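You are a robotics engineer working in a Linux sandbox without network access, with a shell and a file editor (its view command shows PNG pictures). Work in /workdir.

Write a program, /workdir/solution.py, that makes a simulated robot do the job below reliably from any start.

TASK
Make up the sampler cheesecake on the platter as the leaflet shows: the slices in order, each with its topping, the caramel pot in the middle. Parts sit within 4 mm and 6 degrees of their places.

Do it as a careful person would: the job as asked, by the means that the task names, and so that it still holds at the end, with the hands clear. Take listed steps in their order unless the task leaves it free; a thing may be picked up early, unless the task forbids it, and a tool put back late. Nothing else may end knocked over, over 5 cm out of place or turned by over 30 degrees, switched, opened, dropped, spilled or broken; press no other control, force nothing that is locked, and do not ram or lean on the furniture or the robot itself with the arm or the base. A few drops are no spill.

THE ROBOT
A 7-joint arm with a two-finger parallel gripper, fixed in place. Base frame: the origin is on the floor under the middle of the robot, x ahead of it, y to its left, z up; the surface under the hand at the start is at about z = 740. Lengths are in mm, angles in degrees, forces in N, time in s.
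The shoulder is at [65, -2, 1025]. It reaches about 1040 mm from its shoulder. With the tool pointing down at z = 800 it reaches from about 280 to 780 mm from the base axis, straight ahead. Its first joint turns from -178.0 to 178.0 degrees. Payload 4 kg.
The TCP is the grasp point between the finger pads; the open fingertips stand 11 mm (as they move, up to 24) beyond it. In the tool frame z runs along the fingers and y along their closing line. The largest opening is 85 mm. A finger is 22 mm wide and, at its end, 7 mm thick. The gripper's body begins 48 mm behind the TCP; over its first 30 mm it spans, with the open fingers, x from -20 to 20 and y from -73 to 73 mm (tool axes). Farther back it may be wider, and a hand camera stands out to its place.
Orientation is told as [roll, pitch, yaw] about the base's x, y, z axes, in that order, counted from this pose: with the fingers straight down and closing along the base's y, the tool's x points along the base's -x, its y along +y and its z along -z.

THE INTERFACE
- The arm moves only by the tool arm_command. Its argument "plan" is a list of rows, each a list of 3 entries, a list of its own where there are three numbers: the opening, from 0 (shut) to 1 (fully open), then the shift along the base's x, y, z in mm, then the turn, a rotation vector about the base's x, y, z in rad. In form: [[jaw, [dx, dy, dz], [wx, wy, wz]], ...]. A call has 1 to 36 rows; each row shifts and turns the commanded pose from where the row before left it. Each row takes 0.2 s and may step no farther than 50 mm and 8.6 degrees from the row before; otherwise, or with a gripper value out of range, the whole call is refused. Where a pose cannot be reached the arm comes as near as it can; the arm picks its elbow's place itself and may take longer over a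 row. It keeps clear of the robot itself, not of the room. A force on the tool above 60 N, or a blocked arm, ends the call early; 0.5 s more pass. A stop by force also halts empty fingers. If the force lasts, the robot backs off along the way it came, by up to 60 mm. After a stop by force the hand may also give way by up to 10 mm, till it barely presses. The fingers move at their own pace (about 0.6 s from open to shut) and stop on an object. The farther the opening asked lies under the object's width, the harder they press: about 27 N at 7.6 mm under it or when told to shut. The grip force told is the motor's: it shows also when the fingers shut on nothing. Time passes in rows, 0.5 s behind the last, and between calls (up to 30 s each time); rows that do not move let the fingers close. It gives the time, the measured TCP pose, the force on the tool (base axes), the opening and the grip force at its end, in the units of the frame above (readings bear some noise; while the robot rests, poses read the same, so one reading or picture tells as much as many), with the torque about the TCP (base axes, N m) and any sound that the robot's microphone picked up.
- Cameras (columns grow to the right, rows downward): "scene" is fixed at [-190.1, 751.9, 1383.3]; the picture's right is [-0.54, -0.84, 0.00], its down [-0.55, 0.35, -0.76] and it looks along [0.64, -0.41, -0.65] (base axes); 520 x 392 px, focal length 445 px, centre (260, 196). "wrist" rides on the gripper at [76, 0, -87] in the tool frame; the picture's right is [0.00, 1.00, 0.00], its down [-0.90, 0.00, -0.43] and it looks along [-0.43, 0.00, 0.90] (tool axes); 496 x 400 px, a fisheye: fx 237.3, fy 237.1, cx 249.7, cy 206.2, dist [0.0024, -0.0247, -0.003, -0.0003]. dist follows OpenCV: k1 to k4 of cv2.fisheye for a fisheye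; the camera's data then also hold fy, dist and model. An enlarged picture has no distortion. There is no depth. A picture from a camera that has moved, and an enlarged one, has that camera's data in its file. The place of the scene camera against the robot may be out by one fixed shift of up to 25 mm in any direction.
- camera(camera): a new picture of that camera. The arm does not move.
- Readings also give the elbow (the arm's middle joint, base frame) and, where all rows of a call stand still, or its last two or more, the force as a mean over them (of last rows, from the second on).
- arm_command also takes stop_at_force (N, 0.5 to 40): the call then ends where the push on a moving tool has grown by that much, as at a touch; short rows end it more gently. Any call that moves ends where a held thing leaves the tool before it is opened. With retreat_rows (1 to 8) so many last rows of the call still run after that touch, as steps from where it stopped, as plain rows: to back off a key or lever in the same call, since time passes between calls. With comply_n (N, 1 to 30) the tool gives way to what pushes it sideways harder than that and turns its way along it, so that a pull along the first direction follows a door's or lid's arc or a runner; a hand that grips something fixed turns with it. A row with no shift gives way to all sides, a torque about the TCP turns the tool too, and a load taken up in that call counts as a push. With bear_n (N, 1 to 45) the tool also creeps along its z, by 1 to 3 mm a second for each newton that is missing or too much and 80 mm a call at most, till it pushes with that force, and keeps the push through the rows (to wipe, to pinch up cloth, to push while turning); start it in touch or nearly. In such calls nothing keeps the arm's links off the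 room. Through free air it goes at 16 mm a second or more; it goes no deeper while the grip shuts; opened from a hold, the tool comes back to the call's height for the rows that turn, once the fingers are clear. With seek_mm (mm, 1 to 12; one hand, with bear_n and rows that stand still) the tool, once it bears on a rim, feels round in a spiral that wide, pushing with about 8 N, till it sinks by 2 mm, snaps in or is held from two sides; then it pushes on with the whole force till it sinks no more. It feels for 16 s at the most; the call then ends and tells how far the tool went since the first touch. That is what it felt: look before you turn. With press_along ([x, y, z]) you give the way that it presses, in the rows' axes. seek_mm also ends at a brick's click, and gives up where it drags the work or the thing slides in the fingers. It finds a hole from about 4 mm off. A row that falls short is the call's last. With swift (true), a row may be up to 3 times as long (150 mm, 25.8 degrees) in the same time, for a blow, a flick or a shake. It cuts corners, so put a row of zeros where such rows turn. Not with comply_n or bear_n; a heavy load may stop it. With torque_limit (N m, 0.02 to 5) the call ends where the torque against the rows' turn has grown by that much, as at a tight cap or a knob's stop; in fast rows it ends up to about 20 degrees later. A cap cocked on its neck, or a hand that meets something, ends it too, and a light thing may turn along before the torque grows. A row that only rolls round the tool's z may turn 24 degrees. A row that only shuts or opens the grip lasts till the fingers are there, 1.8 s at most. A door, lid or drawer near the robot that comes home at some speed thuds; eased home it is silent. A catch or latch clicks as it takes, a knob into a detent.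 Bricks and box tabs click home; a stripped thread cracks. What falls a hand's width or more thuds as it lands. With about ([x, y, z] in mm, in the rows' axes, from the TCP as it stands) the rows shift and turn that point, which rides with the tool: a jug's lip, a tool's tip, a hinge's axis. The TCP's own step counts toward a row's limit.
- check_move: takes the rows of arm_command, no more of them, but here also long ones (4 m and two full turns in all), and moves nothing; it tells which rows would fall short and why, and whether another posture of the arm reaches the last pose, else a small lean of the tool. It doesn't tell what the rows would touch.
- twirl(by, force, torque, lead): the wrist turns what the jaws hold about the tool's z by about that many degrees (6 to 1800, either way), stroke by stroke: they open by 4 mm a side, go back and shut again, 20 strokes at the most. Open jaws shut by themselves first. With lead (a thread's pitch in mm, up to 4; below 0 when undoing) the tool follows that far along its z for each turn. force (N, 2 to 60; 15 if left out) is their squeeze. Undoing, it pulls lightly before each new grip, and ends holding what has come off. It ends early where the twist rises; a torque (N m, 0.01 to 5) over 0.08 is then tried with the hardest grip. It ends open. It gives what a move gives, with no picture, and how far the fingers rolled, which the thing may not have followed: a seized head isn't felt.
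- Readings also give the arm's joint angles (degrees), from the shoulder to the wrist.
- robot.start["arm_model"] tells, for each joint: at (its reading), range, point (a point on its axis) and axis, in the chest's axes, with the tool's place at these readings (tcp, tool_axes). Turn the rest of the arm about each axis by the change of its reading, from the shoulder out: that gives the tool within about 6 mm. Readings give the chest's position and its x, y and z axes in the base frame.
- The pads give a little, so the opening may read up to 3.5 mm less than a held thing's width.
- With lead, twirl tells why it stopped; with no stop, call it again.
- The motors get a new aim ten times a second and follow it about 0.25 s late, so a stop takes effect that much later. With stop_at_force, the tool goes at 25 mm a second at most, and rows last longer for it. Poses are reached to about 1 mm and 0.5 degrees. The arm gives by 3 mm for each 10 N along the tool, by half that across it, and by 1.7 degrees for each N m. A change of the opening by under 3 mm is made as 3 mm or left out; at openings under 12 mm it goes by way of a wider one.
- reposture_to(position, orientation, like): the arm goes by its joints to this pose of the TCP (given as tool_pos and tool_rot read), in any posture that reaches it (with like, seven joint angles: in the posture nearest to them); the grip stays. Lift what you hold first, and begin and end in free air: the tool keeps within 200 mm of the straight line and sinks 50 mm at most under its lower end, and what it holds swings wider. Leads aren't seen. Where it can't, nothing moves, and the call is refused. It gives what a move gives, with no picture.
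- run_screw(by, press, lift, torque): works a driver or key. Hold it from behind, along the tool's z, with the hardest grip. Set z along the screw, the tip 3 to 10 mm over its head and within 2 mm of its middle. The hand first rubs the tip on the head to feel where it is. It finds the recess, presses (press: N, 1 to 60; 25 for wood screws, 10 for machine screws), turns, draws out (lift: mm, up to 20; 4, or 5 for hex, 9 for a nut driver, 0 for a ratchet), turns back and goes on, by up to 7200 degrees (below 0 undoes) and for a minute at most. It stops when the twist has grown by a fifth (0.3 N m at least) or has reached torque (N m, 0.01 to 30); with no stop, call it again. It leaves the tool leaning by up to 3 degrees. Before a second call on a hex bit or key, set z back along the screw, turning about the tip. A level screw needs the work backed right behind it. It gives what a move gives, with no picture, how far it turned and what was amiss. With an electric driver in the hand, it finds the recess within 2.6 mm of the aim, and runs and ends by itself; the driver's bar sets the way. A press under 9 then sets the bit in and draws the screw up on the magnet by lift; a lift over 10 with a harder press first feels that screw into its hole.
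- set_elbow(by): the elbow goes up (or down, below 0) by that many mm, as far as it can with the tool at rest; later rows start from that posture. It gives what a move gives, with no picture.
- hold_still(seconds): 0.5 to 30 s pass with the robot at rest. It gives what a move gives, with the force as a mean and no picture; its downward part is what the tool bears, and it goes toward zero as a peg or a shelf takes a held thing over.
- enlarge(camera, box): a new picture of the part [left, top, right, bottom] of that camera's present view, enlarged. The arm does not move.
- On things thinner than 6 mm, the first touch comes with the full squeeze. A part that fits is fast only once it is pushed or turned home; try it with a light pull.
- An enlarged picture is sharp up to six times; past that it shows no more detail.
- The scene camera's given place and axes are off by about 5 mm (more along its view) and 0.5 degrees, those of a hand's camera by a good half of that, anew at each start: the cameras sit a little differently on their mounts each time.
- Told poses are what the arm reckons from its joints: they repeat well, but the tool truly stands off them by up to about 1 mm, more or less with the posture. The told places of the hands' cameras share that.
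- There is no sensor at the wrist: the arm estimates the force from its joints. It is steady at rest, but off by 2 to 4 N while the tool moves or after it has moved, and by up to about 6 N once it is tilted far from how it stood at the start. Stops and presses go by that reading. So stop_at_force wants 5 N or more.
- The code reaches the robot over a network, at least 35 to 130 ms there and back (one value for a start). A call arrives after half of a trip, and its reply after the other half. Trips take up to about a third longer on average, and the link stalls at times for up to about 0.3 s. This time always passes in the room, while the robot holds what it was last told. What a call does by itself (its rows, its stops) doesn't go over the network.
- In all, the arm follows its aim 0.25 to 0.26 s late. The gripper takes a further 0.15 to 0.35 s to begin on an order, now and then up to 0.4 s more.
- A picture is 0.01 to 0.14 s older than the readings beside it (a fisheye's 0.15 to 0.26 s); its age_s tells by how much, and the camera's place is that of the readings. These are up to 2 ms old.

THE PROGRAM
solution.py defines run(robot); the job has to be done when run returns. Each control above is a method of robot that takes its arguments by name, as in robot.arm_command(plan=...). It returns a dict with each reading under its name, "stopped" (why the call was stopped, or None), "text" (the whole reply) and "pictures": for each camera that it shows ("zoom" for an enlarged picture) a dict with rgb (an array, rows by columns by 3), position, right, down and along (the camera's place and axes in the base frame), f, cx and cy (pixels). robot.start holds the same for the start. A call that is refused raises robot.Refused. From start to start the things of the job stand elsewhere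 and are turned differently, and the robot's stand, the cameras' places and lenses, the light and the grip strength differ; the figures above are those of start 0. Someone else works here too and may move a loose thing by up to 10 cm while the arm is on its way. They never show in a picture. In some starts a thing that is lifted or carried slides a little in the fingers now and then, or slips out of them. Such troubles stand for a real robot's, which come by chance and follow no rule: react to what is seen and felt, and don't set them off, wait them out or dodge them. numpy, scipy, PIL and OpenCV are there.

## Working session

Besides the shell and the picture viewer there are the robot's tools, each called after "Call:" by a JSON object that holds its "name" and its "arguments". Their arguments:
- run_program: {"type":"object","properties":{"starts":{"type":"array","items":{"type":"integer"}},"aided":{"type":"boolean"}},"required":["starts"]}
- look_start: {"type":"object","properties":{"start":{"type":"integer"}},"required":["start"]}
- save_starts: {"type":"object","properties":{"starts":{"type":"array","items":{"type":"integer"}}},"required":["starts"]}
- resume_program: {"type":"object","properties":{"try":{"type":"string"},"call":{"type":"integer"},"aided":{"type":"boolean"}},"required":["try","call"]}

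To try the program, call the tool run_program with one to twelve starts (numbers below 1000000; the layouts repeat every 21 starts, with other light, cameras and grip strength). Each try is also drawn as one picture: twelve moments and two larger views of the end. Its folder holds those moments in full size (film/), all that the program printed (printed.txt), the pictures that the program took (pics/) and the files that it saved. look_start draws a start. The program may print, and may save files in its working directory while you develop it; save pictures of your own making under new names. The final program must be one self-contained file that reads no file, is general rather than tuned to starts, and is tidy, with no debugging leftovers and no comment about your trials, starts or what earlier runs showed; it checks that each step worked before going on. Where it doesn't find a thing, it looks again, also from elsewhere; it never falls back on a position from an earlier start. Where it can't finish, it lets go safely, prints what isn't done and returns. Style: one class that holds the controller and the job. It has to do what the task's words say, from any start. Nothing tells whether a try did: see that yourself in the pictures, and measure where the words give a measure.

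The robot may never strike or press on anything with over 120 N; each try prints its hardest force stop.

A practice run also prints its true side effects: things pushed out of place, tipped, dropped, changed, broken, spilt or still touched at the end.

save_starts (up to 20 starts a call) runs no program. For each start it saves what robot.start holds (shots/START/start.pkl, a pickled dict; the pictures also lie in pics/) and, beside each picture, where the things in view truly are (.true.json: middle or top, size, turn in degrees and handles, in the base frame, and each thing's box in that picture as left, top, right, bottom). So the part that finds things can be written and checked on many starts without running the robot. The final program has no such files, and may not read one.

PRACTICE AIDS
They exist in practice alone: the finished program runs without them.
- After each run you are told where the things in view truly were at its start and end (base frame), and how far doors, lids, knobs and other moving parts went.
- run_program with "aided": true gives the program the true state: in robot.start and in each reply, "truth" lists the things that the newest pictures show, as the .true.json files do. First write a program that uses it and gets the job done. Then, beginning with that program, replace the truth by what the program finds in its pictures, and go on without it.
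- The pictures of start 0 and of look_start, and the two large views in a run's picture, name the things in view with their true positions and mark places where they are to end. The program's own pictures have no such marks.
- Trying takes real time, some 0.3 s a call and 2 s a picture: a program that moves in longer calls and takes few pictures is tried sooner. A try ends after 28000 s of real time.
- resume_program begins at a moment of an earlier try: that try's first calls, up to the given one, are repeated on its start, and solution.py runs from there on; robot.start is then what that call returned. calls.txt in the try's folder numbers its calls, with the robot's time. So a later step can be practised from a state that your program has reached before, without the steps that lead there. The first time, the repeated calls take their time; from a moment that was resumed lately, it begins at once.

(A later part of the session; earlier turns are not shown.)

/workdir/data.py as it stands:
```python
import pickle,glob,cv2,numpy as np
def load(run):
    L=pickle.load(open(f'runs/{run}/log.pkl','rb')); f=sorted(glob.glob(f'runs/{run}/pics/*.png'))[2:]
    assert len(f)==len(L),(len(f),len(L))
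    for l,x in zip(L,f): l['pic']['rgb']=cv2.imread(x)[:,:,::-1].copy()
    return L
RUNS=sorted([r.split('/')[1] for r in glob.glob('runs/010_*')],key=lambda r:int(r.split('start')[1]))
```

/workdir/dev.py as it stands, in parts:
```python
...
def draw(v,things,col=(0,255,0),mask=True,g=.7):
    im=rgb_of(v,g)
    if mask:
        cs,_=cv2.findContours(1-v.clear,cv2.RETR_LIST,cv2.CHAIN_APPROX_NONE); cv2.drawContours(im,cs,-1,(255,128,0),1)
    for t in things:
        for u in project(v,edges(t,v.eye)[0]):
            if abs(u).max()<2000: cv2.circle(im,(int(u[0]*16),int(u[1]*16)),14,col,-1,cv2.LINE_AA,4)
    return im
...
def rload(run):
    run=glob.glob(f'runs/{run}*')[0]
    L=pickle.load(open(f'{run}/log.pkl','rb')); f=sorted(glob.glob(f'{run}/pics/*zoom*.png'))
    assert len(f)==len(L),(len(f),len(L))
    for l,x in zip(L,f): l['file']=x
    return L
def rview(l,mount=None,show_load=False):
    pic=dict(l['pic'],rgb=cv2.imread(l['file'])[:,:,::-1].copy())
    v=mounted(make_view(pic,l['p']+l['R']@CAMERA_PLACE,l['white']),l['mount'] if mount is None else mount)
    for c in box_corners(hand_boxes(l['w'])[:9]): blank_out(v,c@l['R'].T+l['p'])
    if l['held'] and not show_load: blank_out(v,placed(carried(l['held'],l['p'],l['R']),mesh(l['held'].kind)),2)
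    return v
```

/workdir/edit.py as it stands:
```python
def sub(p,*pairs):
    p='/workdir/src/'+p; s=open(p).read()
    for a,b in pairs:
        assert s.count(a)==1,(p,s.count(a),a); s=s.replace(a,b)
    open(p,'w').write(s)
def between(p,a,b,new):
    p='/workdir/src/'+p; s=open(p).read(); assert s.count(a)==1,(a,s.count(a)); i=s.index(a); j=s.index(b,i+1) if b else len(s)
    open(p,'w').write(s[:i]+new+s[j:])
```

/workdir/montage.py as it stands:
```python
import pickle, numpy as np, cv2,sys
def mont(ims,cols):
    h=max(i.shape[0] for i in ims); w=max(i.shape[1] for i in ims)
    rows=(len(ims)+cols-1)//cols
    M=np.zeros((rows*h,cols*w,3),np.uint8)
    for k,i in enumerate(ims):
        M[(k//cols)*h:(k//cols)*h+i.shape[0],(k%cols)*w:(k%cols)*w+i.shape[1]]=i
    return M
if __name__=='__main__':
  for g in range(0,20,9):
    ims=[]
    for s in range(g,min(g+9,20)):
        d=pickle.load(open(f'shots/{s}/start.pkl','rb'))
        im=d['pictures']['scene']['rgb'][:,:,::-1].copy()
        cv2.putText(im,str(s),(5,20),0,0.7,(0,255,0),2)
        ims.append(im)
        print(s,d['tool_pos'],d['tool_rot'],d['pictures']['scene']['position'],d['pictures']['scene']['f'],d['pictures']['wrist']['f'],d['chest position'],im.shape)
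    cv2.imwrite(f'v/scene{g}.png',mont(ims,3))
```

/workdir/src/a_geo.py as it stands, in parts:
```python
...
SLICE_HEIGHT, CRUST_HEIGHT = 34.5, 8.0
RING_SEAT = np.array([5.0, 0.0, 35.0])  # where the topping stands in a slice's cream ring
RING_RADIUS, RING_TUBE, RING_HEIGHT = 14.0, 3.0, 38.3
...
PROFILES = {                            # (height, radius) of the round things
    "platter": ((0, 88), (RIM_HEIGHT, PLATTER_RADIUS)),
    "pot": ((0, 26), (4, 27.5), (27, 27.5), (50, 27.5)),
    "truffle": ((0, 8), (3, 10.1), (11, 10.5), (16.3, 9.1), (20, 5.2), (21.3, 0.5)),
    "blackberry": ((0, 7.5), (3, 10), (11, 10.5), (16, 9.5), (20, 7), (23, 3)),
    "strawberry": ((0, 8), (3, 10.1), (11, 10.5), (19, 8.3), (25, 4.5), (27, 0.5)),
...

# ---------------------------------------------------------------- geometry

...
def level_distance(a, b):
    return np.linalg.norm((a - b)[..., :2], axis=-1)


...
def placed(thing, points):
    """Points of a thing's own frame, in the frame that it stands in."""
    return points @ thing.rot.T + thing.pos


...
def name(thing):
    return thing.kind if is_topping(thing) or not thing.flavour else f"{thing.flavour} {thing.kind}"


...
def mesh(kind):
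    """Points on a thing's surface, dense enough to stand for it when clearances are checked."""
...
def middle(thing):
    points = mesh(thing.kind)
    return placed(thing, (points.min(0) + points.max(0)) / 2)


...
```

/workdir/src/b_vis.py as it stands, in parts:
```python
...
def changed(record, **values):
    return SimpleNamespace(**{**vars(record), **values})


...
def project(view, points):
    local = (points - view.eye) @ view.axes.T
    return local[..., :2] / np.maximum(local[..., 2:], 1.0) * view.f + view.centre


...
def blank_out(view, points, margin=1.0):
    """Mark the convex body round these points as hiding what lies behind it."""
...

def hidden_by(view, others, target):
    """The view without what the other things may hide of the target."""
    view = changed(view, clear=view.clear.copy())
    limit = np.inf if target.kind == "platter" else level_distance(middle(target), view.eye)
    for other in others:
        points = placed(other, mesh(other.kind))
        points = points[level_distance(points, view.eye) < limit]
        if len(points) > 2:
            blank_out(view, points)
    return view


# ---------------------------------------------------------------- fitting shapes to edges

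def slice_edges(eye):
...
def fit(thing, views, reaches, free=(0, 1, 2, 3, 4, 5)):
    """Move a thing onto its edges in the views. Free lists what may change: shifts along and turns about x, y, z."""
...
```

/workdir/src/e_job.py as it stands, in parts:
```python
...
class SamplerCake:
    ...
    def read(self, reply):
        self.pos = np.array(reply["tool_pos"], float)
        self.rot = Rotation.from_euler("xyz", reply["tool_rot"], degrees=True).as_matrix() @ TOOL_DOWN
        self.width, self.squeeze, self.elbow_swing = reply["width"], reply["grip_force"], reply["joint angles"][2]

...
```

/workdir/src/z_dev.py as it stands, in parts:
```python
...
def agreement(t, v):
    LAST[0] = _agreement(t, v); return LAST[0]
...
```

```bash
cd /workdir && python3 - <<'E'
import ast
T=[ast.literal_eval(l) for l in open(f'/workdir/runs/018_start2/trace.txt')]
for t in T:
    if t[0] in (157,158,159,160,161,162,163,164,308,310,312,313,314,315,349,351,353,354,355,356,357):
        print(t[0],t[1],t[2],t[3],t[5],t[6],t[7],t[8])
E
ls runs/018_start2; head -40 runs/018_start2/printed.txt | cut -c1-250; grep -n "grip\|STOP" runs/018_start2/events.txt | head -5 | cut -c1-200
```

```text
157 266.3 [311.4, 504.5, 843.4] [-0.1, -0.1, -67.5] [1.0, -0.3, 1.1] 62.5 0.1 26
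159 270.0 [312.1, 504.8, 783.7] [-0.1, -0.1, -67.0] [-0.9, -0.6, 1.2] 62.5 0.0 5
161 272.2 [312.1, 504.7, 784.2] [-0.1, -0.1, -67.0] [-0.8, -0.3, 0.9] 53.2 16.8 2
162 274.1 [312.2, 504.8, 843.9] [-0.1, -0.1, -67.1] [0.3, 0.5, -0.6] 53.2 2.3 7
163 280.6 [576.9, 272.9, 846.1] [-0.1, -0.2, 111.4] [-0.3, 0.2, 0.7] 53.2 2.0 29
308 534.4 [563.7, 46.8, 841.0] [0.0, 0.2, 176.8] [-0.3, 0.1, -2.0] 29.3 0.1 13
310 538.1 [563.4, 46.9, 780.6] [-0.3, -0.2, 176.8] [0.4, 0.3, 0.0] 29.3 0.1 5
312 540.2 [563.5, 46.9, 780.7] [-0.3, -0.2, 176.8] [0.4, 0.2, 0.1] 20.0 33.6 2
313 540.8 [563.2, 46.7, 789.7] [-0.3, -0.1, 176.8] [1.0, -0.7, 0.4] 28.4 0.0 7
314 542.7 [563.1, 46.3, 870.4] [-0.3, -0.1, 176.8] [-1.4, 0.6, -1.2] 19.1 0.1 7
315 546.1 [446.4, 256.5, 1039.1] [0.0, 25.1, -146.4] [-0.8, -0.4, -2.1] 19.1 0.0 14
349 602.0 [563.7, 47.1, 840.9] [0.2, 0.2, -176.6] [-2.4, 1.6, -0.4] 29.3 0.0 10
351 605.6 [564.2, 46.5, 780.9] [-0.2, -0.2, -176.6] [-0.7, 0.6, 0.9] 29.3 0.0 5
353 607.8 [564.3, 46.5, 781.1] [-0.2, -0.2, -176.6] [-0.6, 0.6, 0.9] 29.3 0.6 2
354 609.3 [564.3, 46.5, 781.1] [-0.2, -0.2, -176.6] [-0.7, 0.6, 0.9] 24.9 0.1 2
355 610.9 [564.3, 46.5, 781.1] [-0.2, -0.2, -176.6] [-0.7, 0.5, 1.0] 20.5 9.7 2
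356 612.9 [563.1, 46.4, 840.9] [-0.2, -0.2, -176.6] [-1.2, 1.2, -0.8] 20.5 10.4 7
357 616.5 [558.0, 368.1, 880.7] [-0.1, -0.2, -150.1] [-0.5, 0.4, -0.5] 20.5 9.8 15
calls.txt
events.txt
film
film.png
log.pkl
pics
printed.txt
solution.py
state.pkl
trace.txt
Looking again, as the arm stopped: stopped in row 1: the held thing left the tool; the commanded pose is now the measured one.
Looking again, as the chocolate slice isn't where it was.
Looking again, as the chocolate slice isn't where it was.
Looking again, as the chocolate slice isn't where it was.
seated 9 pictures 164 real 634s cpu 62s
1:[10 p3 t22] TEXT time: 22.2 | tool_pos: [515.5, 284.1, 877.7] | tool_rot: [-0.1, 0.0, 63.5] | contact_force: [1.6, 0.7, 1.8] | ft_torque: [-0.16, 0.5, -0.23] | width: 85.1 | grip_force: 0.0 | joint 
2:[16 p5 t35] TEXT time: 34.9 | tool_pos: [512.4, 331.0, 877.9] | tool_rot: [-0.1, 0.0, -56.8] | contact_force: [-0.2, 0.8, 1.1] | ft_torque: [-0.08, 0.04, -0.34] | width: 85.1 | grip_force: 0.0 | joi
4:[44 p18 t81] TEXT time: 81.1 | tool_pos: [670.2, -50.9, 877.9] | tool_rot: [-0.4, 12.2, 175.0] | contact_force: [-0.3, -0.5, 2.1] | ft_torque: [-0.02, 0.04, -0.33] | width: 85.1 | grip_force: 0.0 | 
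14:[98 p44 t177] TEXT time: 177.3 | tool_pos: [566.5, 180.5, 875.7] | tool_rot: [0.1, 12.3, -160.4] | contact_force: [-0.5, -0.2, 0.0] | ft_torque: [0.14, 0.01, -0.14] | width: 85.1 | grip_force: 0.0 
15:[102 p45 t182] TEXT time: 182.4 | tool_pos: [648.9, -44.3, 889.3] | tool_rot: [-0.2, -0.2, 175.6] | contact_force: [0.4, -0.2, 0.4] | ft_torque: [0.13, 0.17, -0.26] | width: 85.1 | grip_force: 0.0 
```

```bash
cd /workdir && cat > solution.py <<'E'
import numpy as np
def run(robot):
    out = open('probe.txt', 'w')
    def say(*a): print(*a, file=out)
    def rd(r): return f"{r['time']:.1f}:{r['width']}/{r['grip_force']}"
    def cmd(w, n=2, dz=0): return robot.arm_command(plan=[[w / 85, [0, 0, dz], [0, 0, 0]]] * n)
    r = robot.check_move(plan=[[0.3, [0, 0, 1], [0, 0, 0]]]); say(list(r))
    for ask in [19.3] * 6 + [19.8] * 3 + [18.7] * 3:
        t = cmd(29); r = cmd(ask)
        s = [rd(t), '|', rd(r), str(r['stopped'])]
        for k in range(6): s.append(rd(robot.camera(camera='scene')))
        for k in range(3): s.append(rd(cmd(ask, 1)))
        say(ask, *s)
    say('moving row')
    for k, ask in enumerate([19.3] * 4):
        t = cmd(29); r = cmd(ask, 1, 0.3 * (-1) ** k)
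        s = [rd(t), '|', rd(r), str(r['stopped'])]
        for k in range(10): s.append(rd(robot.camera(camera='scene')))
        say(ask, *s)
    out.close()
E
```

```text
(no output)
```

Call:
{"name": "resume_program", "arguments": {"try": "018_start2", "call": 311}}

```text
start 2: the program crashed; ended at 541 s after 4 calls; force stops 0; side effects: sampler top2 is still touched; picture: runs/019_start2/film.png
truly, at the start (base frame, mm): ribbed platter middle [532.0, 313.0, 748.0], turned 43.0 degrees; strawberry cheesecake slice middle [325.0, 377.0, 771.0], turned 135.0 degrees; lemon cheesecake slice middle [180.0, 408.0, 771.0], turned 154.0 degrees; chocolate cheesecake slice middle [383.0, 615.0, 771.0], turned -36.0 degrees; blackberry cheesecake slice middle [387.0, 439.0, 771.0], turned 135.0 degrees; strawberry cheesecake slice middle [320.0, 505.0, 771.0], turned 135.0 degrees; lemon cheesecake slice middle [460.0, 513.0, 771.0], turned -127.0 degrees; chocolate cheesecake slice middle [255.0, 278.0, 771.0], turned 79.0 degrees; blackberry cheesecake slice middle [234.0, 473.0, 771.0], turned 129.0 degrees; strawberry middle [720.0, 253.0, 763.0], turned -39.0 degrees; meringue middle [706.0, 89.0, 763.0], turned -123.0 degrees; truffle middle [564.0, 47.0, 761.0], turned 34.0 degrees; blackberry middle [507.0, 60.0, 761.0], turned 159.0 degrees; strawberry middle [619.0, 125.0, 763.0], turned -96.0 degrees; meringue middle [668.0, -41.0, 753.0], turned 133.0 degrees; truffle middle [748.0, 150.0, 761.0], turned 43.0 degrees
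truly, at the end (base frame, mm): ribbed platter middle [532.0, 313.0, 748.0], turned 43.0 degrees; strawberry cheesecake slice middle [494.0, 353.0, 773.0], turned 133.0 degrees; lemon cheesecake slice middle [587.0, 312.0, 773.0], turned -2.0 degrees; chocolate cheesecake slice middle [572.0, 351.0, 773.0], turned 43.0 degrees; blackberry cheesecake slice middle [534.0, 368.0, 773.0], turned 88.0 degrees; strawberry cheesecake slice middle [570.0, 273.0, 773.0], turned -47.0 degrees; lemon cheesecake slice middle [477.0, 315.0, 773.0], turned 178.0 degrees; chocolate cheesecake slice middle [492.0, 275.0, 773.0], turned -137.0 degrees; blackberry cheesecake slice middle [531.0, 259.0, 773.0], turned -92.0 degrees; strawberry middle [720.0, 253.0, 763.0], turned -39.0 degrees; meringue middle [706.0, 89.0, 763.0], turned -123.0 degrees; truffle middle [564.0, 47.0, 761.0], turned 34.0 degrees; blackberry middle [507.0, 60.0, 761.0], turned 159.0 degrees; strawberry middle [619.0, 125.0, 763.0], turned -96.0 degrees; meringue middle [668.0, -41.0, 753.0], turned 133.0 degrees; truffle middle [748.0, 150.0, 761.0], turned 43.0 degrees
Traceback (most recent call last):
  File "solution.py", line 11, in run
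    for k in range(6): s.append(rd(robot.camera(camera='scene')))
                                ~~^^^^^^^^^^^^^^^^^^^^^^^^^^^^^^
  File "solution.py", line 5, in rd
    def rd(r): return f"{r['time']:.1f}:{r['width']}/{r['grip_force']}"
                         ~^^^^^^^^
KeyError: 'time'
```

```bash
cd /workdir && cat runs/019_start2/probe.txt; cat > solution.py <<'E'
import numpy as np
def run(robot):
    out = open('probe.txt', 'w')
    def say(*a): print(*a, file=out, flush=True)
    T0 = [0]
    def rd(r): return f"{r['time'] - T0[0]:.1f}:{r['width']}/{r['grip_force']}"
    def cmd(w, n=2, dz=0): return robot.arm_command(plan=[[w / 85, [0, 0, dz], [0, 0, 0]]] * n)
    for ask in [19.3] * 10 + [19.8] * 4 + [18.7] * 4:
        t = cmd(29); T0[0] = t['time']; r = cmd(ask)
        s = [rd(t), '|', rd(r), str(r['stopped'])]
        for k in range(3): s.append(rd(robot.hold_still(seconds=0.5)))
        for k in range(2): s.append(rd(cmd(ask, 1)))
        say(ask, *s)
    say('moving row')
    for k, ask in enumerate([19.3] * 10):
        t = cmd(29); T0[0] = t['time']; r = cmd(ask, 1, 0.3 * (-1) ** k)
        s = [rd(t), '|', rd(r), str(r['stopped'])]
        for k in range(4): s.append(rd(robot.hold_still(seconds=0.5)))
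        say(ask, *s)
    out.close()
E
```

```text
['stopped', 'text', 'every row is in reach', 'pictures']
```

Call:
{"name": "resume_program", "arguments": {"try": "018_start2", "call": 311}}

```text
start 2: the program ran to its end; ended at 750 s after 186 calls; force stops 0; side effects: sampler top2 is still touched; picture: runs/020_start2/film.png
truly, at the start (base frame, mm): ribbed platter middle [532.0, 313.0, 748.0], turned 43.0 degrees; strawberry cheesecake slice middle [325.0, 377.0, 771.0], turned 135.0 degrees; lemon cheesecake slice middle [180.0, 408.0, 771.0], turned 154.0 degrees; chocolate cheesecake slice middle [383.0, 615.0, 771.0], turned -36.0 degrees; blackberry cheesecake slice middle [387.0, 439.0, 771.0], turned 135.0 degrees; strawberry cheesecake slice middle [320.0, 505.0, 771.0], turned 135.0 degrees; lemon cheesecake slice middle [460.0, 513.0, 771.0], turned -127.0 degrees; chocolate cheesecake slice middle [255.0, 278.0, 771.0], turned 79.0 degrees; blackberry cheesecake slice middle [234.0, 473.0, 771.0], turned 129.0 degrees; strawberry middle [720.0, 253.0, 763.0], turned -39.0 degrees; meringue middle [706.0, 89.0, 763.0], turned -123.0 degrees; truffle middle [564.0, 47.0, 761.0], turned 34.0 degrees; blackberry middle [507.0, 60.0, 761.0], turned 159.0 degrees; strawberry middle [619.0, 125.0, 763.0], turned -96.0 degrees; meringue middle [668.0, -41.0, 753.0], turned 133.0 degrees; truffle middle [748.0, 150.0, 761.0], turned 43.0 degrees
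truly, at the end (base frame, mm): ribbed platter middle [532.0, 313.0, 748.0], turned 43.0 degrees; strawberry cheesecake slice middle [494.0, 353.0, 773.0], turned 133.0 degrees; lemon cheesecake slice middle [587.0, 312.0, 773.0], turned -2.0 degrees; chocolate cheesecake slice middle [572.0, 351.0, 773.0], turned 43.0 degrees; blackberry cheesecake slice middle [534.0, 368.0, 773.0], turned 88.0 degrees; strawberry cheesecake slice middle [570.0, 273.0, 773.0], turned -47.0 degrees; lemon cheesecake slice middle [477.0, 315.0, 773.0], turned 178.0 degrees; chocolate cheesecake slice middle [492.0, 275.0, 773.0], turned -137.0 degrees; blackberry cheesecake slice middle [531.0, 259.0, 773.0], turned -92.0 degrees; strawberry middle [720.0, 253.0, 763.0], turned -39.0 degrees; meringue middle [706.0, 89.0, 763.0], turned -123.0 degrees; truffle middle [565.0, 47.0, 761.0], turned 35.0 degrees; blackberry middle [507.0, 60.0, 761.0], turned 159.0 degrees; strawberry middle [619.0, 125.0, 763.0], turned -96.0 degrees; meringue middle [668.0, -41.0, 753.0], turned 133.0 degrees; truffle middle [748.0, 150.0, 761.0], turned 43.0 degrees
```

```bash
cd /workdir && cat runs/020_start2/probe.txt
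```

```text
19.3 0.0:29.3/0.0 | 2.0:20.5/31.3 None 3.0:20.9/4.4 4.1:20.0/38.1 5.1:20.9/5.4 5.9:20.9/5.5 6.7:20.9/4.9
19.3 0.0:29.3/0.0 | 1.3:20.9/4.0 None 2.4:20.9/4.3 3.5:20.9/4.9 4.5:20.9/4.4 5.3:20.9/4.1 6.0:20.9/4.0
19.3 0.0:29.3/0.1 | 2.3:29.3/0.0 None 3.4:20.5/14.3 4.4:20.5/7.6 5.5:28.4/0.0 6.2:20.9/5.0 7.0:20.9/4.7
19.3 0.0:29.3/0.2 | 2.0:28.8/0.0 stopped in row 2: the held thing left the tool; the commanded pose is now the measured one 3.0:20.9/4.6 4.1:20.9/5.1 5.2:20.9/5.2 5.9:20.9/4.8 6.7:20.9/4.9
19.3 0.0:29.3/0.1 | 1.9:29.3/1.0 None 3.0:20.9/4.0 4.0:20.9/4.2 5.1:20.9/4.6 5.8:20.9/5.0 6.6:20.9/4.6
19.3 0.0:29.3/0.1 | 1.9:29.3/0.0 None 3.0:20.9/4.1 4.0:20.9/4.2 5.1:20.9/5.2 5.9:20.9/4.6 6.6:20.9/3.8
19.3 0.0:29.3/0.1 | 2.5:20.9/5.6 None 3.5:20.9/5.2 4.6:20.9/5.2 5.6:20.9/4.8 6.4:20.9/4.8 7.2:20.9/5.1
19.3 0.0:29.3/0.0 | 2.0:29.3/1.5 None 3.1:20.9/4.5 4.1:20.9/4.6 5.2:20.9/4.7 5.9:20.9/4.8 6.7:20.9/4.6
19.3 0.0:29.3/0.1 | 2.1:29.3/0.0 None 3.2:20.9/4.6 4.2:20.9/4.6 5.3:20.9/5.0 6.1:20.9/4.5 6.8:20.9/4.5
19.3 0.0:29.3/0.0 | 2.6:20.9/3.8 None 3.7:20.9/6.0 4.7:20.9/5.4 5.8:20.9/5.2 6.6:20.9/5.6 7.3:20.9/5.2
19.8 0.0:29.3/0.2 | 1.4:20.9/1.7 None 2.4:20.9/2.0 3.5:20.9/1.7 4.6:20.9/1.5 5.3:20.9/1.8 6.1:20.9/2.0
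19.8 0.0:28.8/0.0 | 1.1:20.9/2.9 None 2.2:20.9/3.2 3.3:20.9/3.3 4.3:20.9/2.8 5.1:20.9/3.6 5.9:20.9/3.2
19.8 0.0:29.7/0.1 | 1.2:20.9/3.6 None 2.2:20.9/3.3 3.3:20.9/3.7 4.4:20.9/3.6 5.1:20.9/4.0 5.9:20.9/4.4
19.8 0.0:29.7/0.0 | 1.3:20.9/3.5 None 2.4:20.9/3.7 3.5:20.9/3.7 4.5:20.9/4.0 5.3:20.9/3.8 6.1:20.9/3.8
18.7 0.0:29.7/0.1 | 1.4:20.9/6.8 None 2.5:20.9/6.9 3.5:20.9/6.7 4.6:20.9/7.1 5.4:20.9/6.3 6.1:20.9/6.3
18.7 0.0:29.3/0.1 | 1.6:20.9/9.7 None 2.6:20.9/10.0 3.7:20.9/9.5 4.7:20.9/9.8 5.5:20.9/9.8 6.3:20.9/9.4
18.7 0.0:28.8/0.0 | 1.4:20.9/10.1 None 2.5:20.9/9.4 3.5:20.9/9.9 4.6:20.9/9.9 5.4:20.9/9.5 6.1:20.9/9.1
18.7 0.0:28.8/0.1 | 1.6:20.9/10.2 None 2.6:20.9/9.8 3.7:20.9/9.7 4.8:20.9/9.8 5.5:20.9/9.7 6.3:20.9/9.2
moving row
19.3 0.0:28.8/0.1 | 2.0:20.9/3.6 None 3.1:20.9/5.0 4.1:20.9/5.4 5.2:20.9/5.3 6.2:20.9/5.2
19.3 0.0:29.3/0.0 | 1.2:20.5/15.4 None 2.2:25.3/2.1 3.3:20.9/4.5 4.3:20.9/4.2 5.4:20.9/4.5
19.3 0.0:29.3/0.2 | 1.9:20.9/3.7 None 3.0:20.9/5.2 4.0:20.9/5.2 5.1:20.9/4.9 6.2:20.9/5.2
19.3 0.0:29.3/0.0 | 1.2:20.0/37.6 None 2.3:20.9/4.8 3.3:20.9/4.4 4.4:20.9/4.6 5.4:20.9/5.0
19.3 0.0:29.3/0.0 | 1.1:20.5/15.4 None 2.2:20.9/5.2 3.3:20.9/5.0 4.3:20.9/4.8 5.4:20.9/5.0
19.3 0.0:29.3/0.2 | 1.2:20.0/37.6 None 2.3:20.9/4.6 3.3:20.9/4.8 4.4:20.9/5.0 5.4:20.9/4.9
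19.3 0.0:29.3/0.1 | 2.0:20.9/4.6 None 3.0:20.9/5.3 4.1:20.9/4.4 5.2:20.9/4.6 6.2:20.9/4.5
19.3 0.0:29.3/0.0 | 2.1:24.0/2.9 stopped in row 1: the held thing left the tool; the commanded pose is now the measured one 3.2:20.9/5.6 4.2:20.9/5.5 5.3:20.9/5.3 6.3:20.9/5.0
19.3 0.0:29.3/0.0 | 1.9:22.0/0.0 None 2.9:20.5/14.9 4.0:28.8/0.1 5.1:20.9/6.4 6.1:20.9/6.4
19.3 0.0:29.3/0.1 | 1.2:20.9/4.6 None 2.2:20.9/4.3 3.3:20.9/4.8 4.3:20.9/4.5 5.4:20.9/4.8
```

```bash
cd /workdir && cat > solution.py <<'E'
import numpy as np
def run(robot):
    out = open('probe.txt', 'w')
    def say(*a): print(*a, file=out, flush=True)
    T0 = [0]
    def rd(r): return f"{r['time'] - T0[0]:.1f}:{r['width']}/{r['grip_force']}"
    def cmd(w, n=2, dz=0): return robot.arm_command(plan=[[w / 85, [0, 0, dz], [0, 0, 0]]] * n)
    for ask in np.arange(20.2, 18.3, -0.1):
        s = []
        for k in range(4):
            t = cmd(29); T0[0] = t['time']; r = cmd(ask); s += [rd(r), rd(robot.hold_still(seconds=0.5)), '|']
        say(f'{ask:.1f}', *s)
    for start in (24, 36):
        s = []
        for k in range(8):
            t = cmd(start); T0[0] = t['time']; r = cmd(19.3); s += [rd(r), rd(robot.hold_still(seconds=0.5)), '|']
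        say('from', start, *s)
    out.close()
E
```

```text
(no output)
```

Call:
{"name": "resume_program", "arguments": {"try": "018_start2", "call": 311}}

```text
start 2: the program ran to its end; ended at 906 s after 276 calls; force stops 0; side effects: sampler top2 is still touched; picture: runs/021_start2/film.png
truly, at the start (base frame, mm): ribbed platter middle [532.0, 313.0, 748.0], turned 43.0 degrees; strawberry cheesecake slice middle [325.0, 377.0, 771.0], turned 135.0 degrees; lemon cheesecake slice middle [180.0, 408.0, 771.0], turned 154.0 degrees; chocolate cheesecake slice middle [383.0, 615.0, 771.0], turned -36.0 degrees; blackberry cheesecake slice middle [387.0, 439.0, 771.0], turned 135.0 degrees; strawberry cheesecake slice middle [320.0, 505.0, 771.0], turned 135.0 degrees; lemon cheesecake slice middle [460.0, 513.0, 771.0], turned -127.0 degrees; chocolate cheesecake slice middle [255.0, 278.0, 771.0], turned 79.0 degrees; blackberry cheesecake slice middle [234.0, 473.0, 771.0], turned 129.0 degrees; strawberry middle [720.0, 253.0, 763.0], turned -39.0 degrees; meringue middle [706.0, 89.0, 763.0], turned -123.0 degrees; truffle middle [564.0, 47.0, 761.0], turned 34.0 degrees; blackberry middle [507.0, 60.0, 761.0], turned 159.0 degrees; strawberry middle [619.0, 125.0, 763.0], turned -96.0 degrees; meringue middle [668.0, -41.0, 753.0], turned 133.0 degrees; truffle middle [748.0, 150.0, 761.0], turned 43.0 degrees
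truly, at the end (base frame, mm): ribbed platter middle [532.0, 313.0, 748.0], turned 43.0 degrees; strawberry cheesecake slice middle [494.0, 353.0, 773.0], turned 133.0 degrees; lemon cheesecake slice middle [587.0, 312.0, 773.0], turned -2.0 degrees; chocolate cheesecake slice middle [572.0, 351.0, 773.0], turned 43.0 degrees; blackberry cheesecake slice middle [534.0, 368.0, 773.0], turned 88.0 degrees; strawberry cheesecake slice middle [570.0, 273.0, 773.0], turned -47.0 degrees; lemon cheesecake slice middle [477.0, 315.0, 773.0], turned 178.0 degrees; chocolate cheesecake slice middle [492.0, 275.0, 773.0], turned -137.0 degrees; blackberry cheesecake slice middle [531.0, 259.0, 773.0], turned -92.0 degrees; strawberry middle [720.0, 253.0, 763.0], turned -39.0 degrees; meringue middle [706.0, 89.0, 763.0], turned -123.0 degrees; truffle middle [565.0, 47.0, 761.0], turned 37.0 degrees; blackberry middle [507.0, 60.0, 761.0], turned 159.0 degrees; strawberry middle [619.0, 125.0, 763.0], turned -96.0 degrees; meringue middle [668.0, -41.0, 753.0], turned 133.0 degrees; truffle middle [748.0, 150.0, 761.0], turned 43.0 degrees
```

```bash
cd /workdir && cat runs/021_start2/probe.txt
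```

```text
20.2 1.2:20.9/1.9 2.2:20.9/1.5 | 1.4:21.1/0.6 2.4:21.1/0.7 | 1.4:20.9/2.6 2.4:20.9/2.2 | 1.4:21.1/1.4 2.4:21.1/0.9 |
20.1 1.8:20.9/2.4 2.8:20.9/3.1 | 1.2:21.1/1.2 2.2:21.1/0.8 | 1.4:20.9/3.1 2.4:20.9/2.8 | 1.3:21.1/1.0 2.4:21.1/0.6 |
20.0 1.3:20.9/3.1 2.4:20.9/2.8 | 1.3:20.9/3.1 2.4:20.9/3.4 | 1.4:20.9/1.3 2.4:20.9/1.6 | 1.2:20.9/2.4 2.2:20.9/2.4 |
19.9 1.3:20.9/3.3 2.4:20.9/3.7 | 1.3:20.9/4.0 2.4:20.9/3.8 | 1.3:20.9/4.3 2.4:20.9/3.7 | 1.3:20.9/0.9 2.4:20.9/1.5 |
19.8 1.3:20.9/3.4 2.4:20.9/2.7 | 1.3:20.9/3.7 2.4:20.9/3.7 | 1.3:20.9/3.8 2.4:20.9/3.3 | 1.3:20.9/3.9 2.4:20.9/4.3 |
19.7 1.3:20.9/3.9 2.4:20.9/4.2 | 1.3:20.9/4.0 2.4:20.9/3.9 | 1.1:20.9/3.9 2.2:20.9/3.8 | 1.4:20.9/4.5 2.4:20.9/3.7 |
19.6 1.3:20.9/3.7 2.4:20.9/3.5 | 1.3:20.9/4.0 2.4:20.9/3.8 | 1.3:20.9/3.9 2.4:20.9/4.0 | 1.5:20.9/4.3 2.6:20.9/3.9 |
19.5 1.1:20.9/3.8 2.2:20.9/3.5 | 1.3:20.9/3.8 2.4:20.9/4.2 | 1.3:20.9/3.9 2.4:20.9/3.6 | 1.3:20.9/3.8 2.4:20.9/4.1 |
19.4 2.0:22.4/2.2 3.1:20.9/6.6 | 1.4:20.9/4.6 2.5:20.9/4.6 | 1.2:20.9/4.1 2.3:20.9/4.2 | 2.0:24.0/2.6 3.1:20.9/4.8 |
19.3 1.8:20.9/6.2 2.9:20.9/5.5 | 1.8:26.8/0.0 2.9:20.9/5.4 | 1.4:20.9/3.9 2.4:20.9/4.5 | 2.1:20.0/37.9 3.1:20.9/4.5 |
19.2 2.6:23.5/2.7 3.6:20.9/5.9 | 2.0:29.7/2.0 3.1:20.5/14.8 | 2.3:29.3/0.0 3.3:20.9/12.0 | 2.1:28.8/0.0 3.1:20.9/5.4 |
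19.1 2.1:20.9/5.5 3.2:20.9/5.9 | 1.6:20.9/8.8 2.7:20.9/8.5 | 1.4:20.9/5.8 2.4:20.9/5.6 | 2.1:20.9/5.6 3.2:20.9/7.6 |
19.0 2.2:20.9/4.0 3.2:20.9/6.5 | 2.4:20.9/5.8 3.4:20.9/5.1 | 2.1:28.8/0.1 3.1:20.9/6.7 | 1.6:20.9/9.2 2.6:20.9/5.3 |
18.9 1.6:20.9/9.6 2.6:20.9/9.6 | 1.4:20.9/9.6 2.4:20.9/9.6 | 1.6:20.9/9.2 2.6:20.9/9.0 | 1.6:20.9/9.8 2.6:20.9/9.4 |
18.8 1.6:20.9/9.1 2.6:20.9/9.3 | 1.5:20.9/9.2 2.6:20.9/8.7 | 1.4:20.9/9.6 2.4:20.9/9.6 | 1.2:20.9/9.0 2.2:20.9/8.8 |
18.7 1.2:20.5/10.1 2.2:20.5/9.8 | 1.6:20.9/9.2 2.6:20.9/8.7 | 1.3:20.9/8.7 2.4:20.9/8.8 | 1.5:20.9/9.4 2.6:20.9/9.6 |
18.6 1.5:20.9/9.1 2.6:20.9/8.8 | 1.3:20.9/10.2 2.4:20.9/9.4 | 1.5:20.9/9.7 2.6:20.9/9.7 | 1.5:20.9/8.7 2.6:20.9/10.0 |
18.5 2.0:20.9/9.0 3.1:20.9/8.5 | 1.9:20.9/9.0 2.9:20.9/8.5 | 1.4:20.9/10.3 2.4:20.9/9.9 | 1.4:20.9/8.9 2.4:20.9/8.5 |
18.4 1.1:20.9/8.2 2.2:20.9/7.8 | 1.3:20.9/8.4 2.4:20.9/7.7 | 1.4:20.9/8.2 2.4:20.9/8.4 | 1.8:20.9/8.6 2.8:20.9/7.5 |
from 24 1.4:20.9/5.5 2.4:20.9/5.8 | 2.0:20.9/3.7 3.1:20.9/5.3 | 2.1:20.0/37.2 3.1:20.9/9.5 | 2.1:29.3/0.1 3.2:20.5/14.1 | 1.4:20.9/4.7 2.5:20.9/4.9 | 2.6:25.3/2.3 3.7:20.9/5.1 | 1.4:20.9/4.6 2.4:20.9/4.7 | 2.1:20.9/7.5 3.1:20.9/6.8 |
from 36 1.6:20.9/5.6 2.6:20.9/4.4 | 2.2:28.8/0.1 3.3:20.9/4.8 | 2.1:20.5/0.0 3.1:20.9/5.8 | 1.9:22.0/0.0 2.9:20.9/4.7 | 2.4:20.9/5.1 3.4:20.9/5.5 | 2.2:20.9/4.3 3.3:20.9/4.9 | 2.2:20.9/5.2 3.2:20.9/5.2 | 1.9:26.8/0.1 3.0:20.9/5.7 |
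```

```bash
cd /workdir && cat > t20.py <<'E'
from dev import *
L=rload('018_start4'); S=pickle.load(open('runs/018_start4/state.pkl','rb'))
idx=[i for i,l in enumerate(L) if 'find_again' in l['tag'] or l['tag'].endswith('put')]
print([(i,L[i]['tag']) for i in idx[-12:]])
seated=[s.thing for s in S['slots']]
ims=[]
for i in idx[-9:]:
    l=L[i]; v=rview(l)
    t=min(seated[9:],key=lambda t: np.linalg.norm(project(v,middle(t))-np.array(v.log.shape[1::-1])/2))
    vv=hidden_by(v,[o for o in seated if o is not t],t)
    f=fit(t,[vv],(2,1.5,1),(0,1,2))
    print(i,name(t),round(agreement(t,[vv]),2),round(agreement(f,[vv]),2),f.pos-t.pos)
    ims.append(cv2.resize(draw(vv,[t]),(400,400)))
cv2.imwrite('v/a.png',np.vstack([np.hstack(ims[k:k+3]) for k in (0,3,6)]))
E
python3 t20.py 2>&1 | tail -20 | cut -c1-400; cat edit.py
```

```text
[(126, '<module>/put'), (131, '<module>/put'), (136, '<module>/put'), (141, '<module>/put'), (146, '<module>/put'), (147, 'find_again/inspect/look_round'), (148, 'find_again/inspect/look_round'), (149, 'find_again/inspect/look_round'), (154, '<module>/put'), (155, 'find_again/inspect/look_round'), (156, 'find_again/inspect/look_round'), (157, 'find_again/inspect/look_round')]
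141 blackberry 0.75 0.74 [0.21 0.23 0.71]
146 meringue 0.41 0.51 [2.18 0.08 5.36]
147 meringue 0.28 0.48 [ 0.79 -0.34  2.33]
148 meringue 0.3 0.5 [ 0.47 -0.16  1.21]
149 meringue 0.48 0.5 [ 0.15 -0.93  1.91]
154 meringue 0.52 0.43 [-0.29  0.07  2.32]
155 meringue 0.33 0.53 [0.68 0.43 2.96]
156 meringue 0.38 0.45 [-0.62  0.49  2.25]
157 meringue 0.37 0.49 [-0.02 -0.54  2.13]
def sub(p,*pairs):
    p='/workdir/src/'+p; s=open(p).read()
    for a,b in pairs:
        assert s.count(a)==1,(p,s.count(a),a); s=s.replace(a,b)
    open(p,'w').write(s)
def between(p,a,b,new):
    p='/workdir/src/'+p; s=open(p).read(); assert s.count(a)==1,(a,s.count(a)); i=s.index(a); j=s.index(b,i+1) if b else len(s)
    open(p,'w').write(s[:i]+new+s[j:])
```

View /workdir/v/a.png

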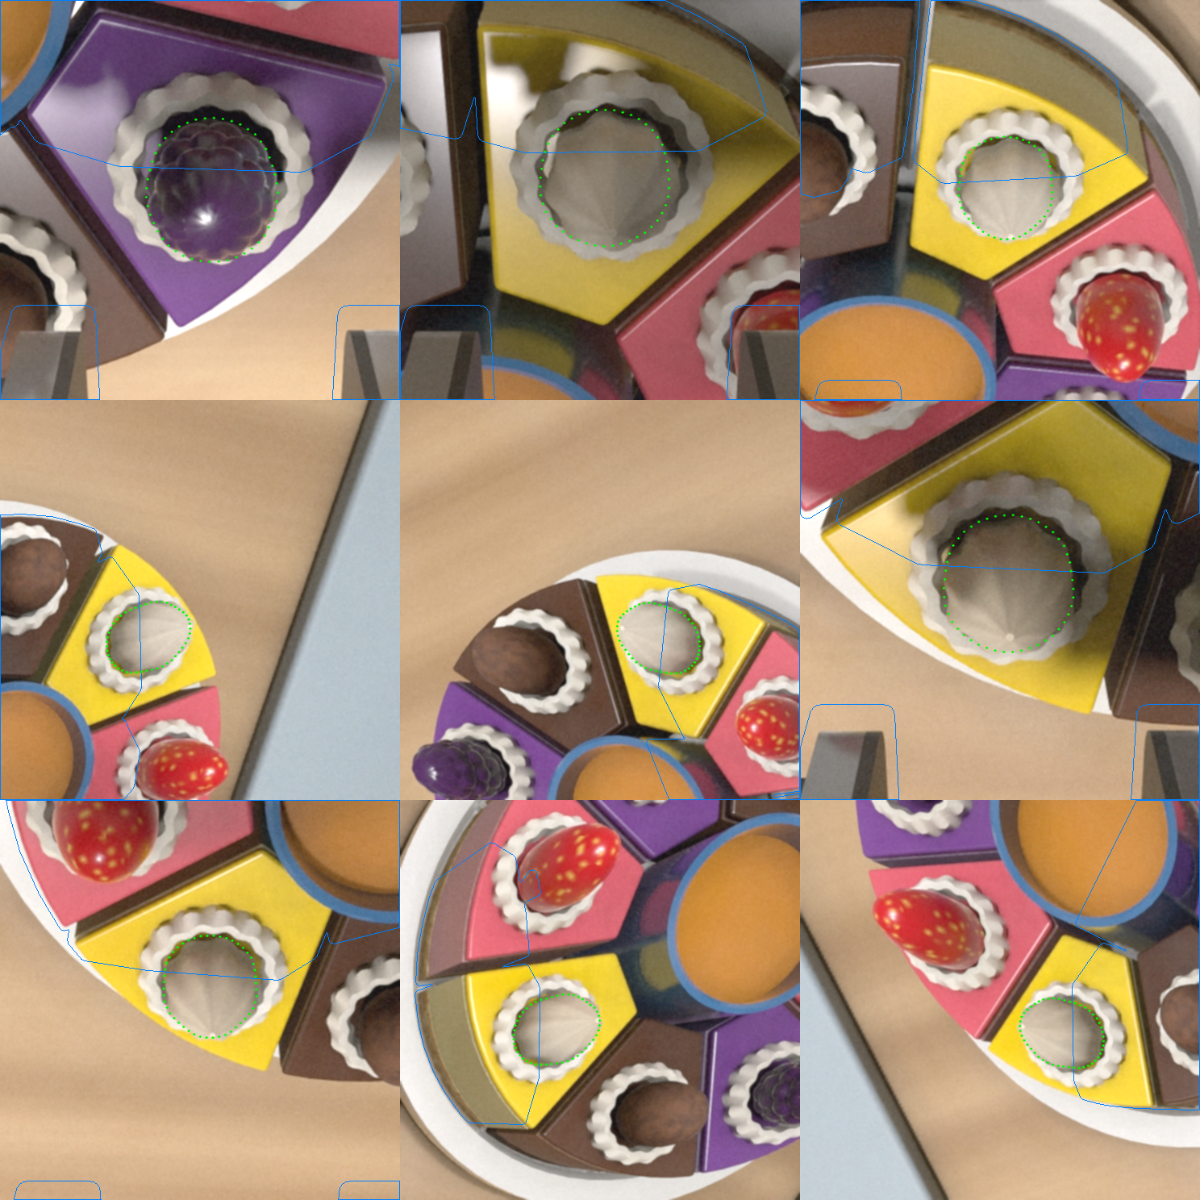

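```bash
cd /workdir && python3 - <<'E'
from edit import *
between('b_vis.py','def hidden_by','# ------','''def hidden_by(view, others, target):
    """The view without what the other things may hide of the target: their parts in front of it or above it."""
    view = changed(view, clear=view.clear.copy())
    centre, top = middle(target), placed(target, mesh(target.kind))[:, 2].max()
    for other in others:
        points = placed(other, mesh(other.kind))
        in_front = (level_distance(points, view.eye) < level_distance(centre, view.eye)) & (points[:, 2] > centre[2])
        points = points[in_front | (points[:, 2] > top + 3)]
        if len(points) > 2:
            blank_out(view, points)
    return view


''')
sub('a_geo.py',('RING_SEAT = np.array([5.0, 0.0, 35.0])','RING_SEAT = np.array([5.0, 0.0, 35.8])'))
E
cat > t21.py <<'E'
from dev import *
L=rload('018_start4'); S=pickle.load(open('runs/018_start4/state.pkl','rb'))
seated=[s.thing for s in S['slots']]
for t in seated[9:]: t.pos[2]=787.8
sets=[]
for idx in ([146],[147,148,149],[154],[155,156,157]):
    V=[rview(L[i]) for i in idx]
    t=min(seated[9:],key=lambda t: np.linalg.norm(project(V[0],middle(t))-np.array(V[0].log.shape[1::-1])/2))
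    sets.append((t,[hidden_by(v,[o for o in seated if o is not t],t) for v in V],(0,1)))
for run in ('018_start4','018_start2'):
    L=rload(run)
    last=L[75]['loose']
    for t in last:
        if t.kind=='meringue':
            V=[rview(l) for l in L[:75] if 'inspect' in l['tag']]
            V=[v for v in V if np.linalg.norm(project(v,middle(t))-np.array(v.log.shape[1::-1])/2)<60 and abs(np.linalg.norm(v.eye-middle(t))-256)<15]
            sets.append((t,V,(0,1)))
def ev(p):
    PROFILES['meringue']=p; mesh.cache_clear()
    return np.array([agreement(fit(t,V,(2,1.5,1,.7),fr),V) for t,V,fr in sets])
print([len(s[1]) for s in sets])
for p in [((0, 8), (3, 10.4), (11, 10.4), (18, 7), (26, 0.5)),
          ((0, 8), (3, 10.2), (11, 10.2), (18, 8), (26, 0.5)),
          ((0, 8), (3, 10.2), (12, 10.2), (18, 8), (22,5),(26, 0.5)),
          ((0, 8), (3, 10.0), (13, 10.0), (19, 7.5), (26, 0.5)),
          ((0, 8), (3, 10.4), (13, 10.4), (19, 7.5), (27, 0.5)),
          ((0, 8), (3, 9.6), (11, 10.4), (15, 9.8), (20, 6.5), (26, 0.5)),
          ((0, 8), (6, 10.2), (11, 10.4), (15, 9.5), (20, 6.0), (27, 0.5))]:
    r=ev(p); print(p,r,r.mean().round(3))
E
python3 t21.py 2>&1 | tail -20 | cut -c1-400
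```

```text
[1, 3, 1, 3, 1, 1, 0, 1]
Traceback (most recent call last):
  File "/workdir/t21.py", line 29, in <module>
    r=ev(p); print(p,r,r.mean().round(3))
  File "/workdir/t21.py", line 20, in ev
    return np.array([agreement(fit(t,V,(2,1.5,1,.7),fr),V) for t,V,fr in sets])
                               ~~~^^^^^^^^^^^^^^^^^^^^^
  File "/workdir/src/b_vis.py", line 163, in fit
    rows, offsets = zip(*(edge_equations(view, thing, reach) for view in views))
    ^^^^^^^^^^^^^
ValueError: not enough values to unpack (expected 2, got 0)
```

```bash
cd /workdir && python3 - <<'E'
s=open('t21.py').read()
s=s.replace("V=[rview(l) for l in L[:75] if 'inspect' in l['tag']]","V=[rview(l) for l in L[:90] if 'inspect' in l['tag']]").replace("<60 and","<200 and").replace("sets.append((t,V,(0,1)))\ndef","if V: sets.append((t,V,(0,1)))\ndef")
open('t21.py','w').write(s)
E
python3 t21.py 2>&1 | tail -20 | cut -c1-400
```

```text
[1, 3, 1, 3, 3, 4, 3, 3]
((0, 8), (3, 10.4), (11, 10.4), (18, 7), (26, 0.5)) [0.52 0.47 0.42 0.46 0.57 0.55 0.58 0.57] 0.518
((0, 8), (3, 10.2), (11, 10.2), (18, 8), (26, 0.5)) [0.49 0.42 0.51 0.41 0.46 0.48 0.48 0.47] 0.466
((0, 8), (3, 10.2), (12, 10.2), (18, 8), (22, 5), (26, 0.5)) [0.5  0.42 0.5  0.42 0.47 0.46 0.48 0.47] 0.465
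((0, 8), (3, 10.0), (13, 10.0), (19, 7.5), (26, 0.5)) [0.48 0.4  0.44 0.37 0.42 0.42 0.41 0.45] 0.424
((0, 8), (3, 10.4), (13, 10.4), (19, 7.5), (27, 0.5)) [0.59 0.45 0.51 0.44 0.45 0.44 0.49 0.47] 0.48
((0, 8), (3, 9.6), (11, 10.4), (15, 9.8), (20, 6.5), (26, 0.5)) [0.4  0.4  0.46 0.43 0.4  0.38 0.37 0.4 ] 0.402
((0, 8), (6, 10.2), (11, 10.4), (15, 9.5), (20, 6.0), (27, 0.5)) [0.42 0.41 0.45 0.44 0.38 0.41 0.38 0.41] 0.413
```

```bash
cd /workdir && sed -i '/^for p in \[/,$d' t21.py && cat >> t21.py <<'E'
H=[0,3,7,11,15,19,23,26]; r=np.array([8,10.4,10.4,10.4,8.5,6.2,3,.5])
P=lambda r: tuple(zip(H,r))
best=ev(P(r)).mean()
for step in (1,.5,.5,.25):
    for k in range(7):
        for d in (step,-step):
            q=r.copy(); q[k]+=d; e=ev(P(q)).mean()
            if e>best: best,r=e,q; break
    print(r,round(best,3),ev(P(r)))
ims=[]
for t,V,fr in sets:
    f=fit(t,V,(2,1.5,1,.7),fr)
    for v in V[:2]:
        c=project(v,middle(t)); h=int(20*v.f/np.linalg.norm(v.eye-t.pos)); im=draw(v,[f],mask=False)
        ims.append(cv2.resize(cv2.getRectSubPix(im,(2*h,2*h),tuple(map(float,c))),(250,250)))
ims=ims[:12]
cv2.imwrite('v/a.png',np.vstack([np.hstack(ims[k:k+4]) for k in (0,4,8)]))
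E
python3 t21.py 2>&1 | tail -20 | cut -c1-400
```

```text
[1, 3, 1, 3, 3, 4, 3, 3]
[ 9.  11.4 10.4 10.4  8.5  6.2  3.   0.5] 0.584 [0.61 0.6  0.56 0.6  0.59 0.54 0.6  0.56]
[ 9.  11.4 10.4 10.4  9.   5.7  3.   0.5] 0.586 [0.56 0.64 0.6  0.64 0.58 0.53 0.59 0.54]
[ 9.  11.4 10.9 10.4  9.   5.7  3.   0.5] 0.587 [0.56 0.64 0.6  0.64 0.58 0.53 0.59 0.54]
[ 9.   11.15 10.65 10.4   9.    5.7   3.25  0.5 ] 0.588 [0.56 0.59 0.6  0.62 0.59 0.55 0.62 0.57]
```

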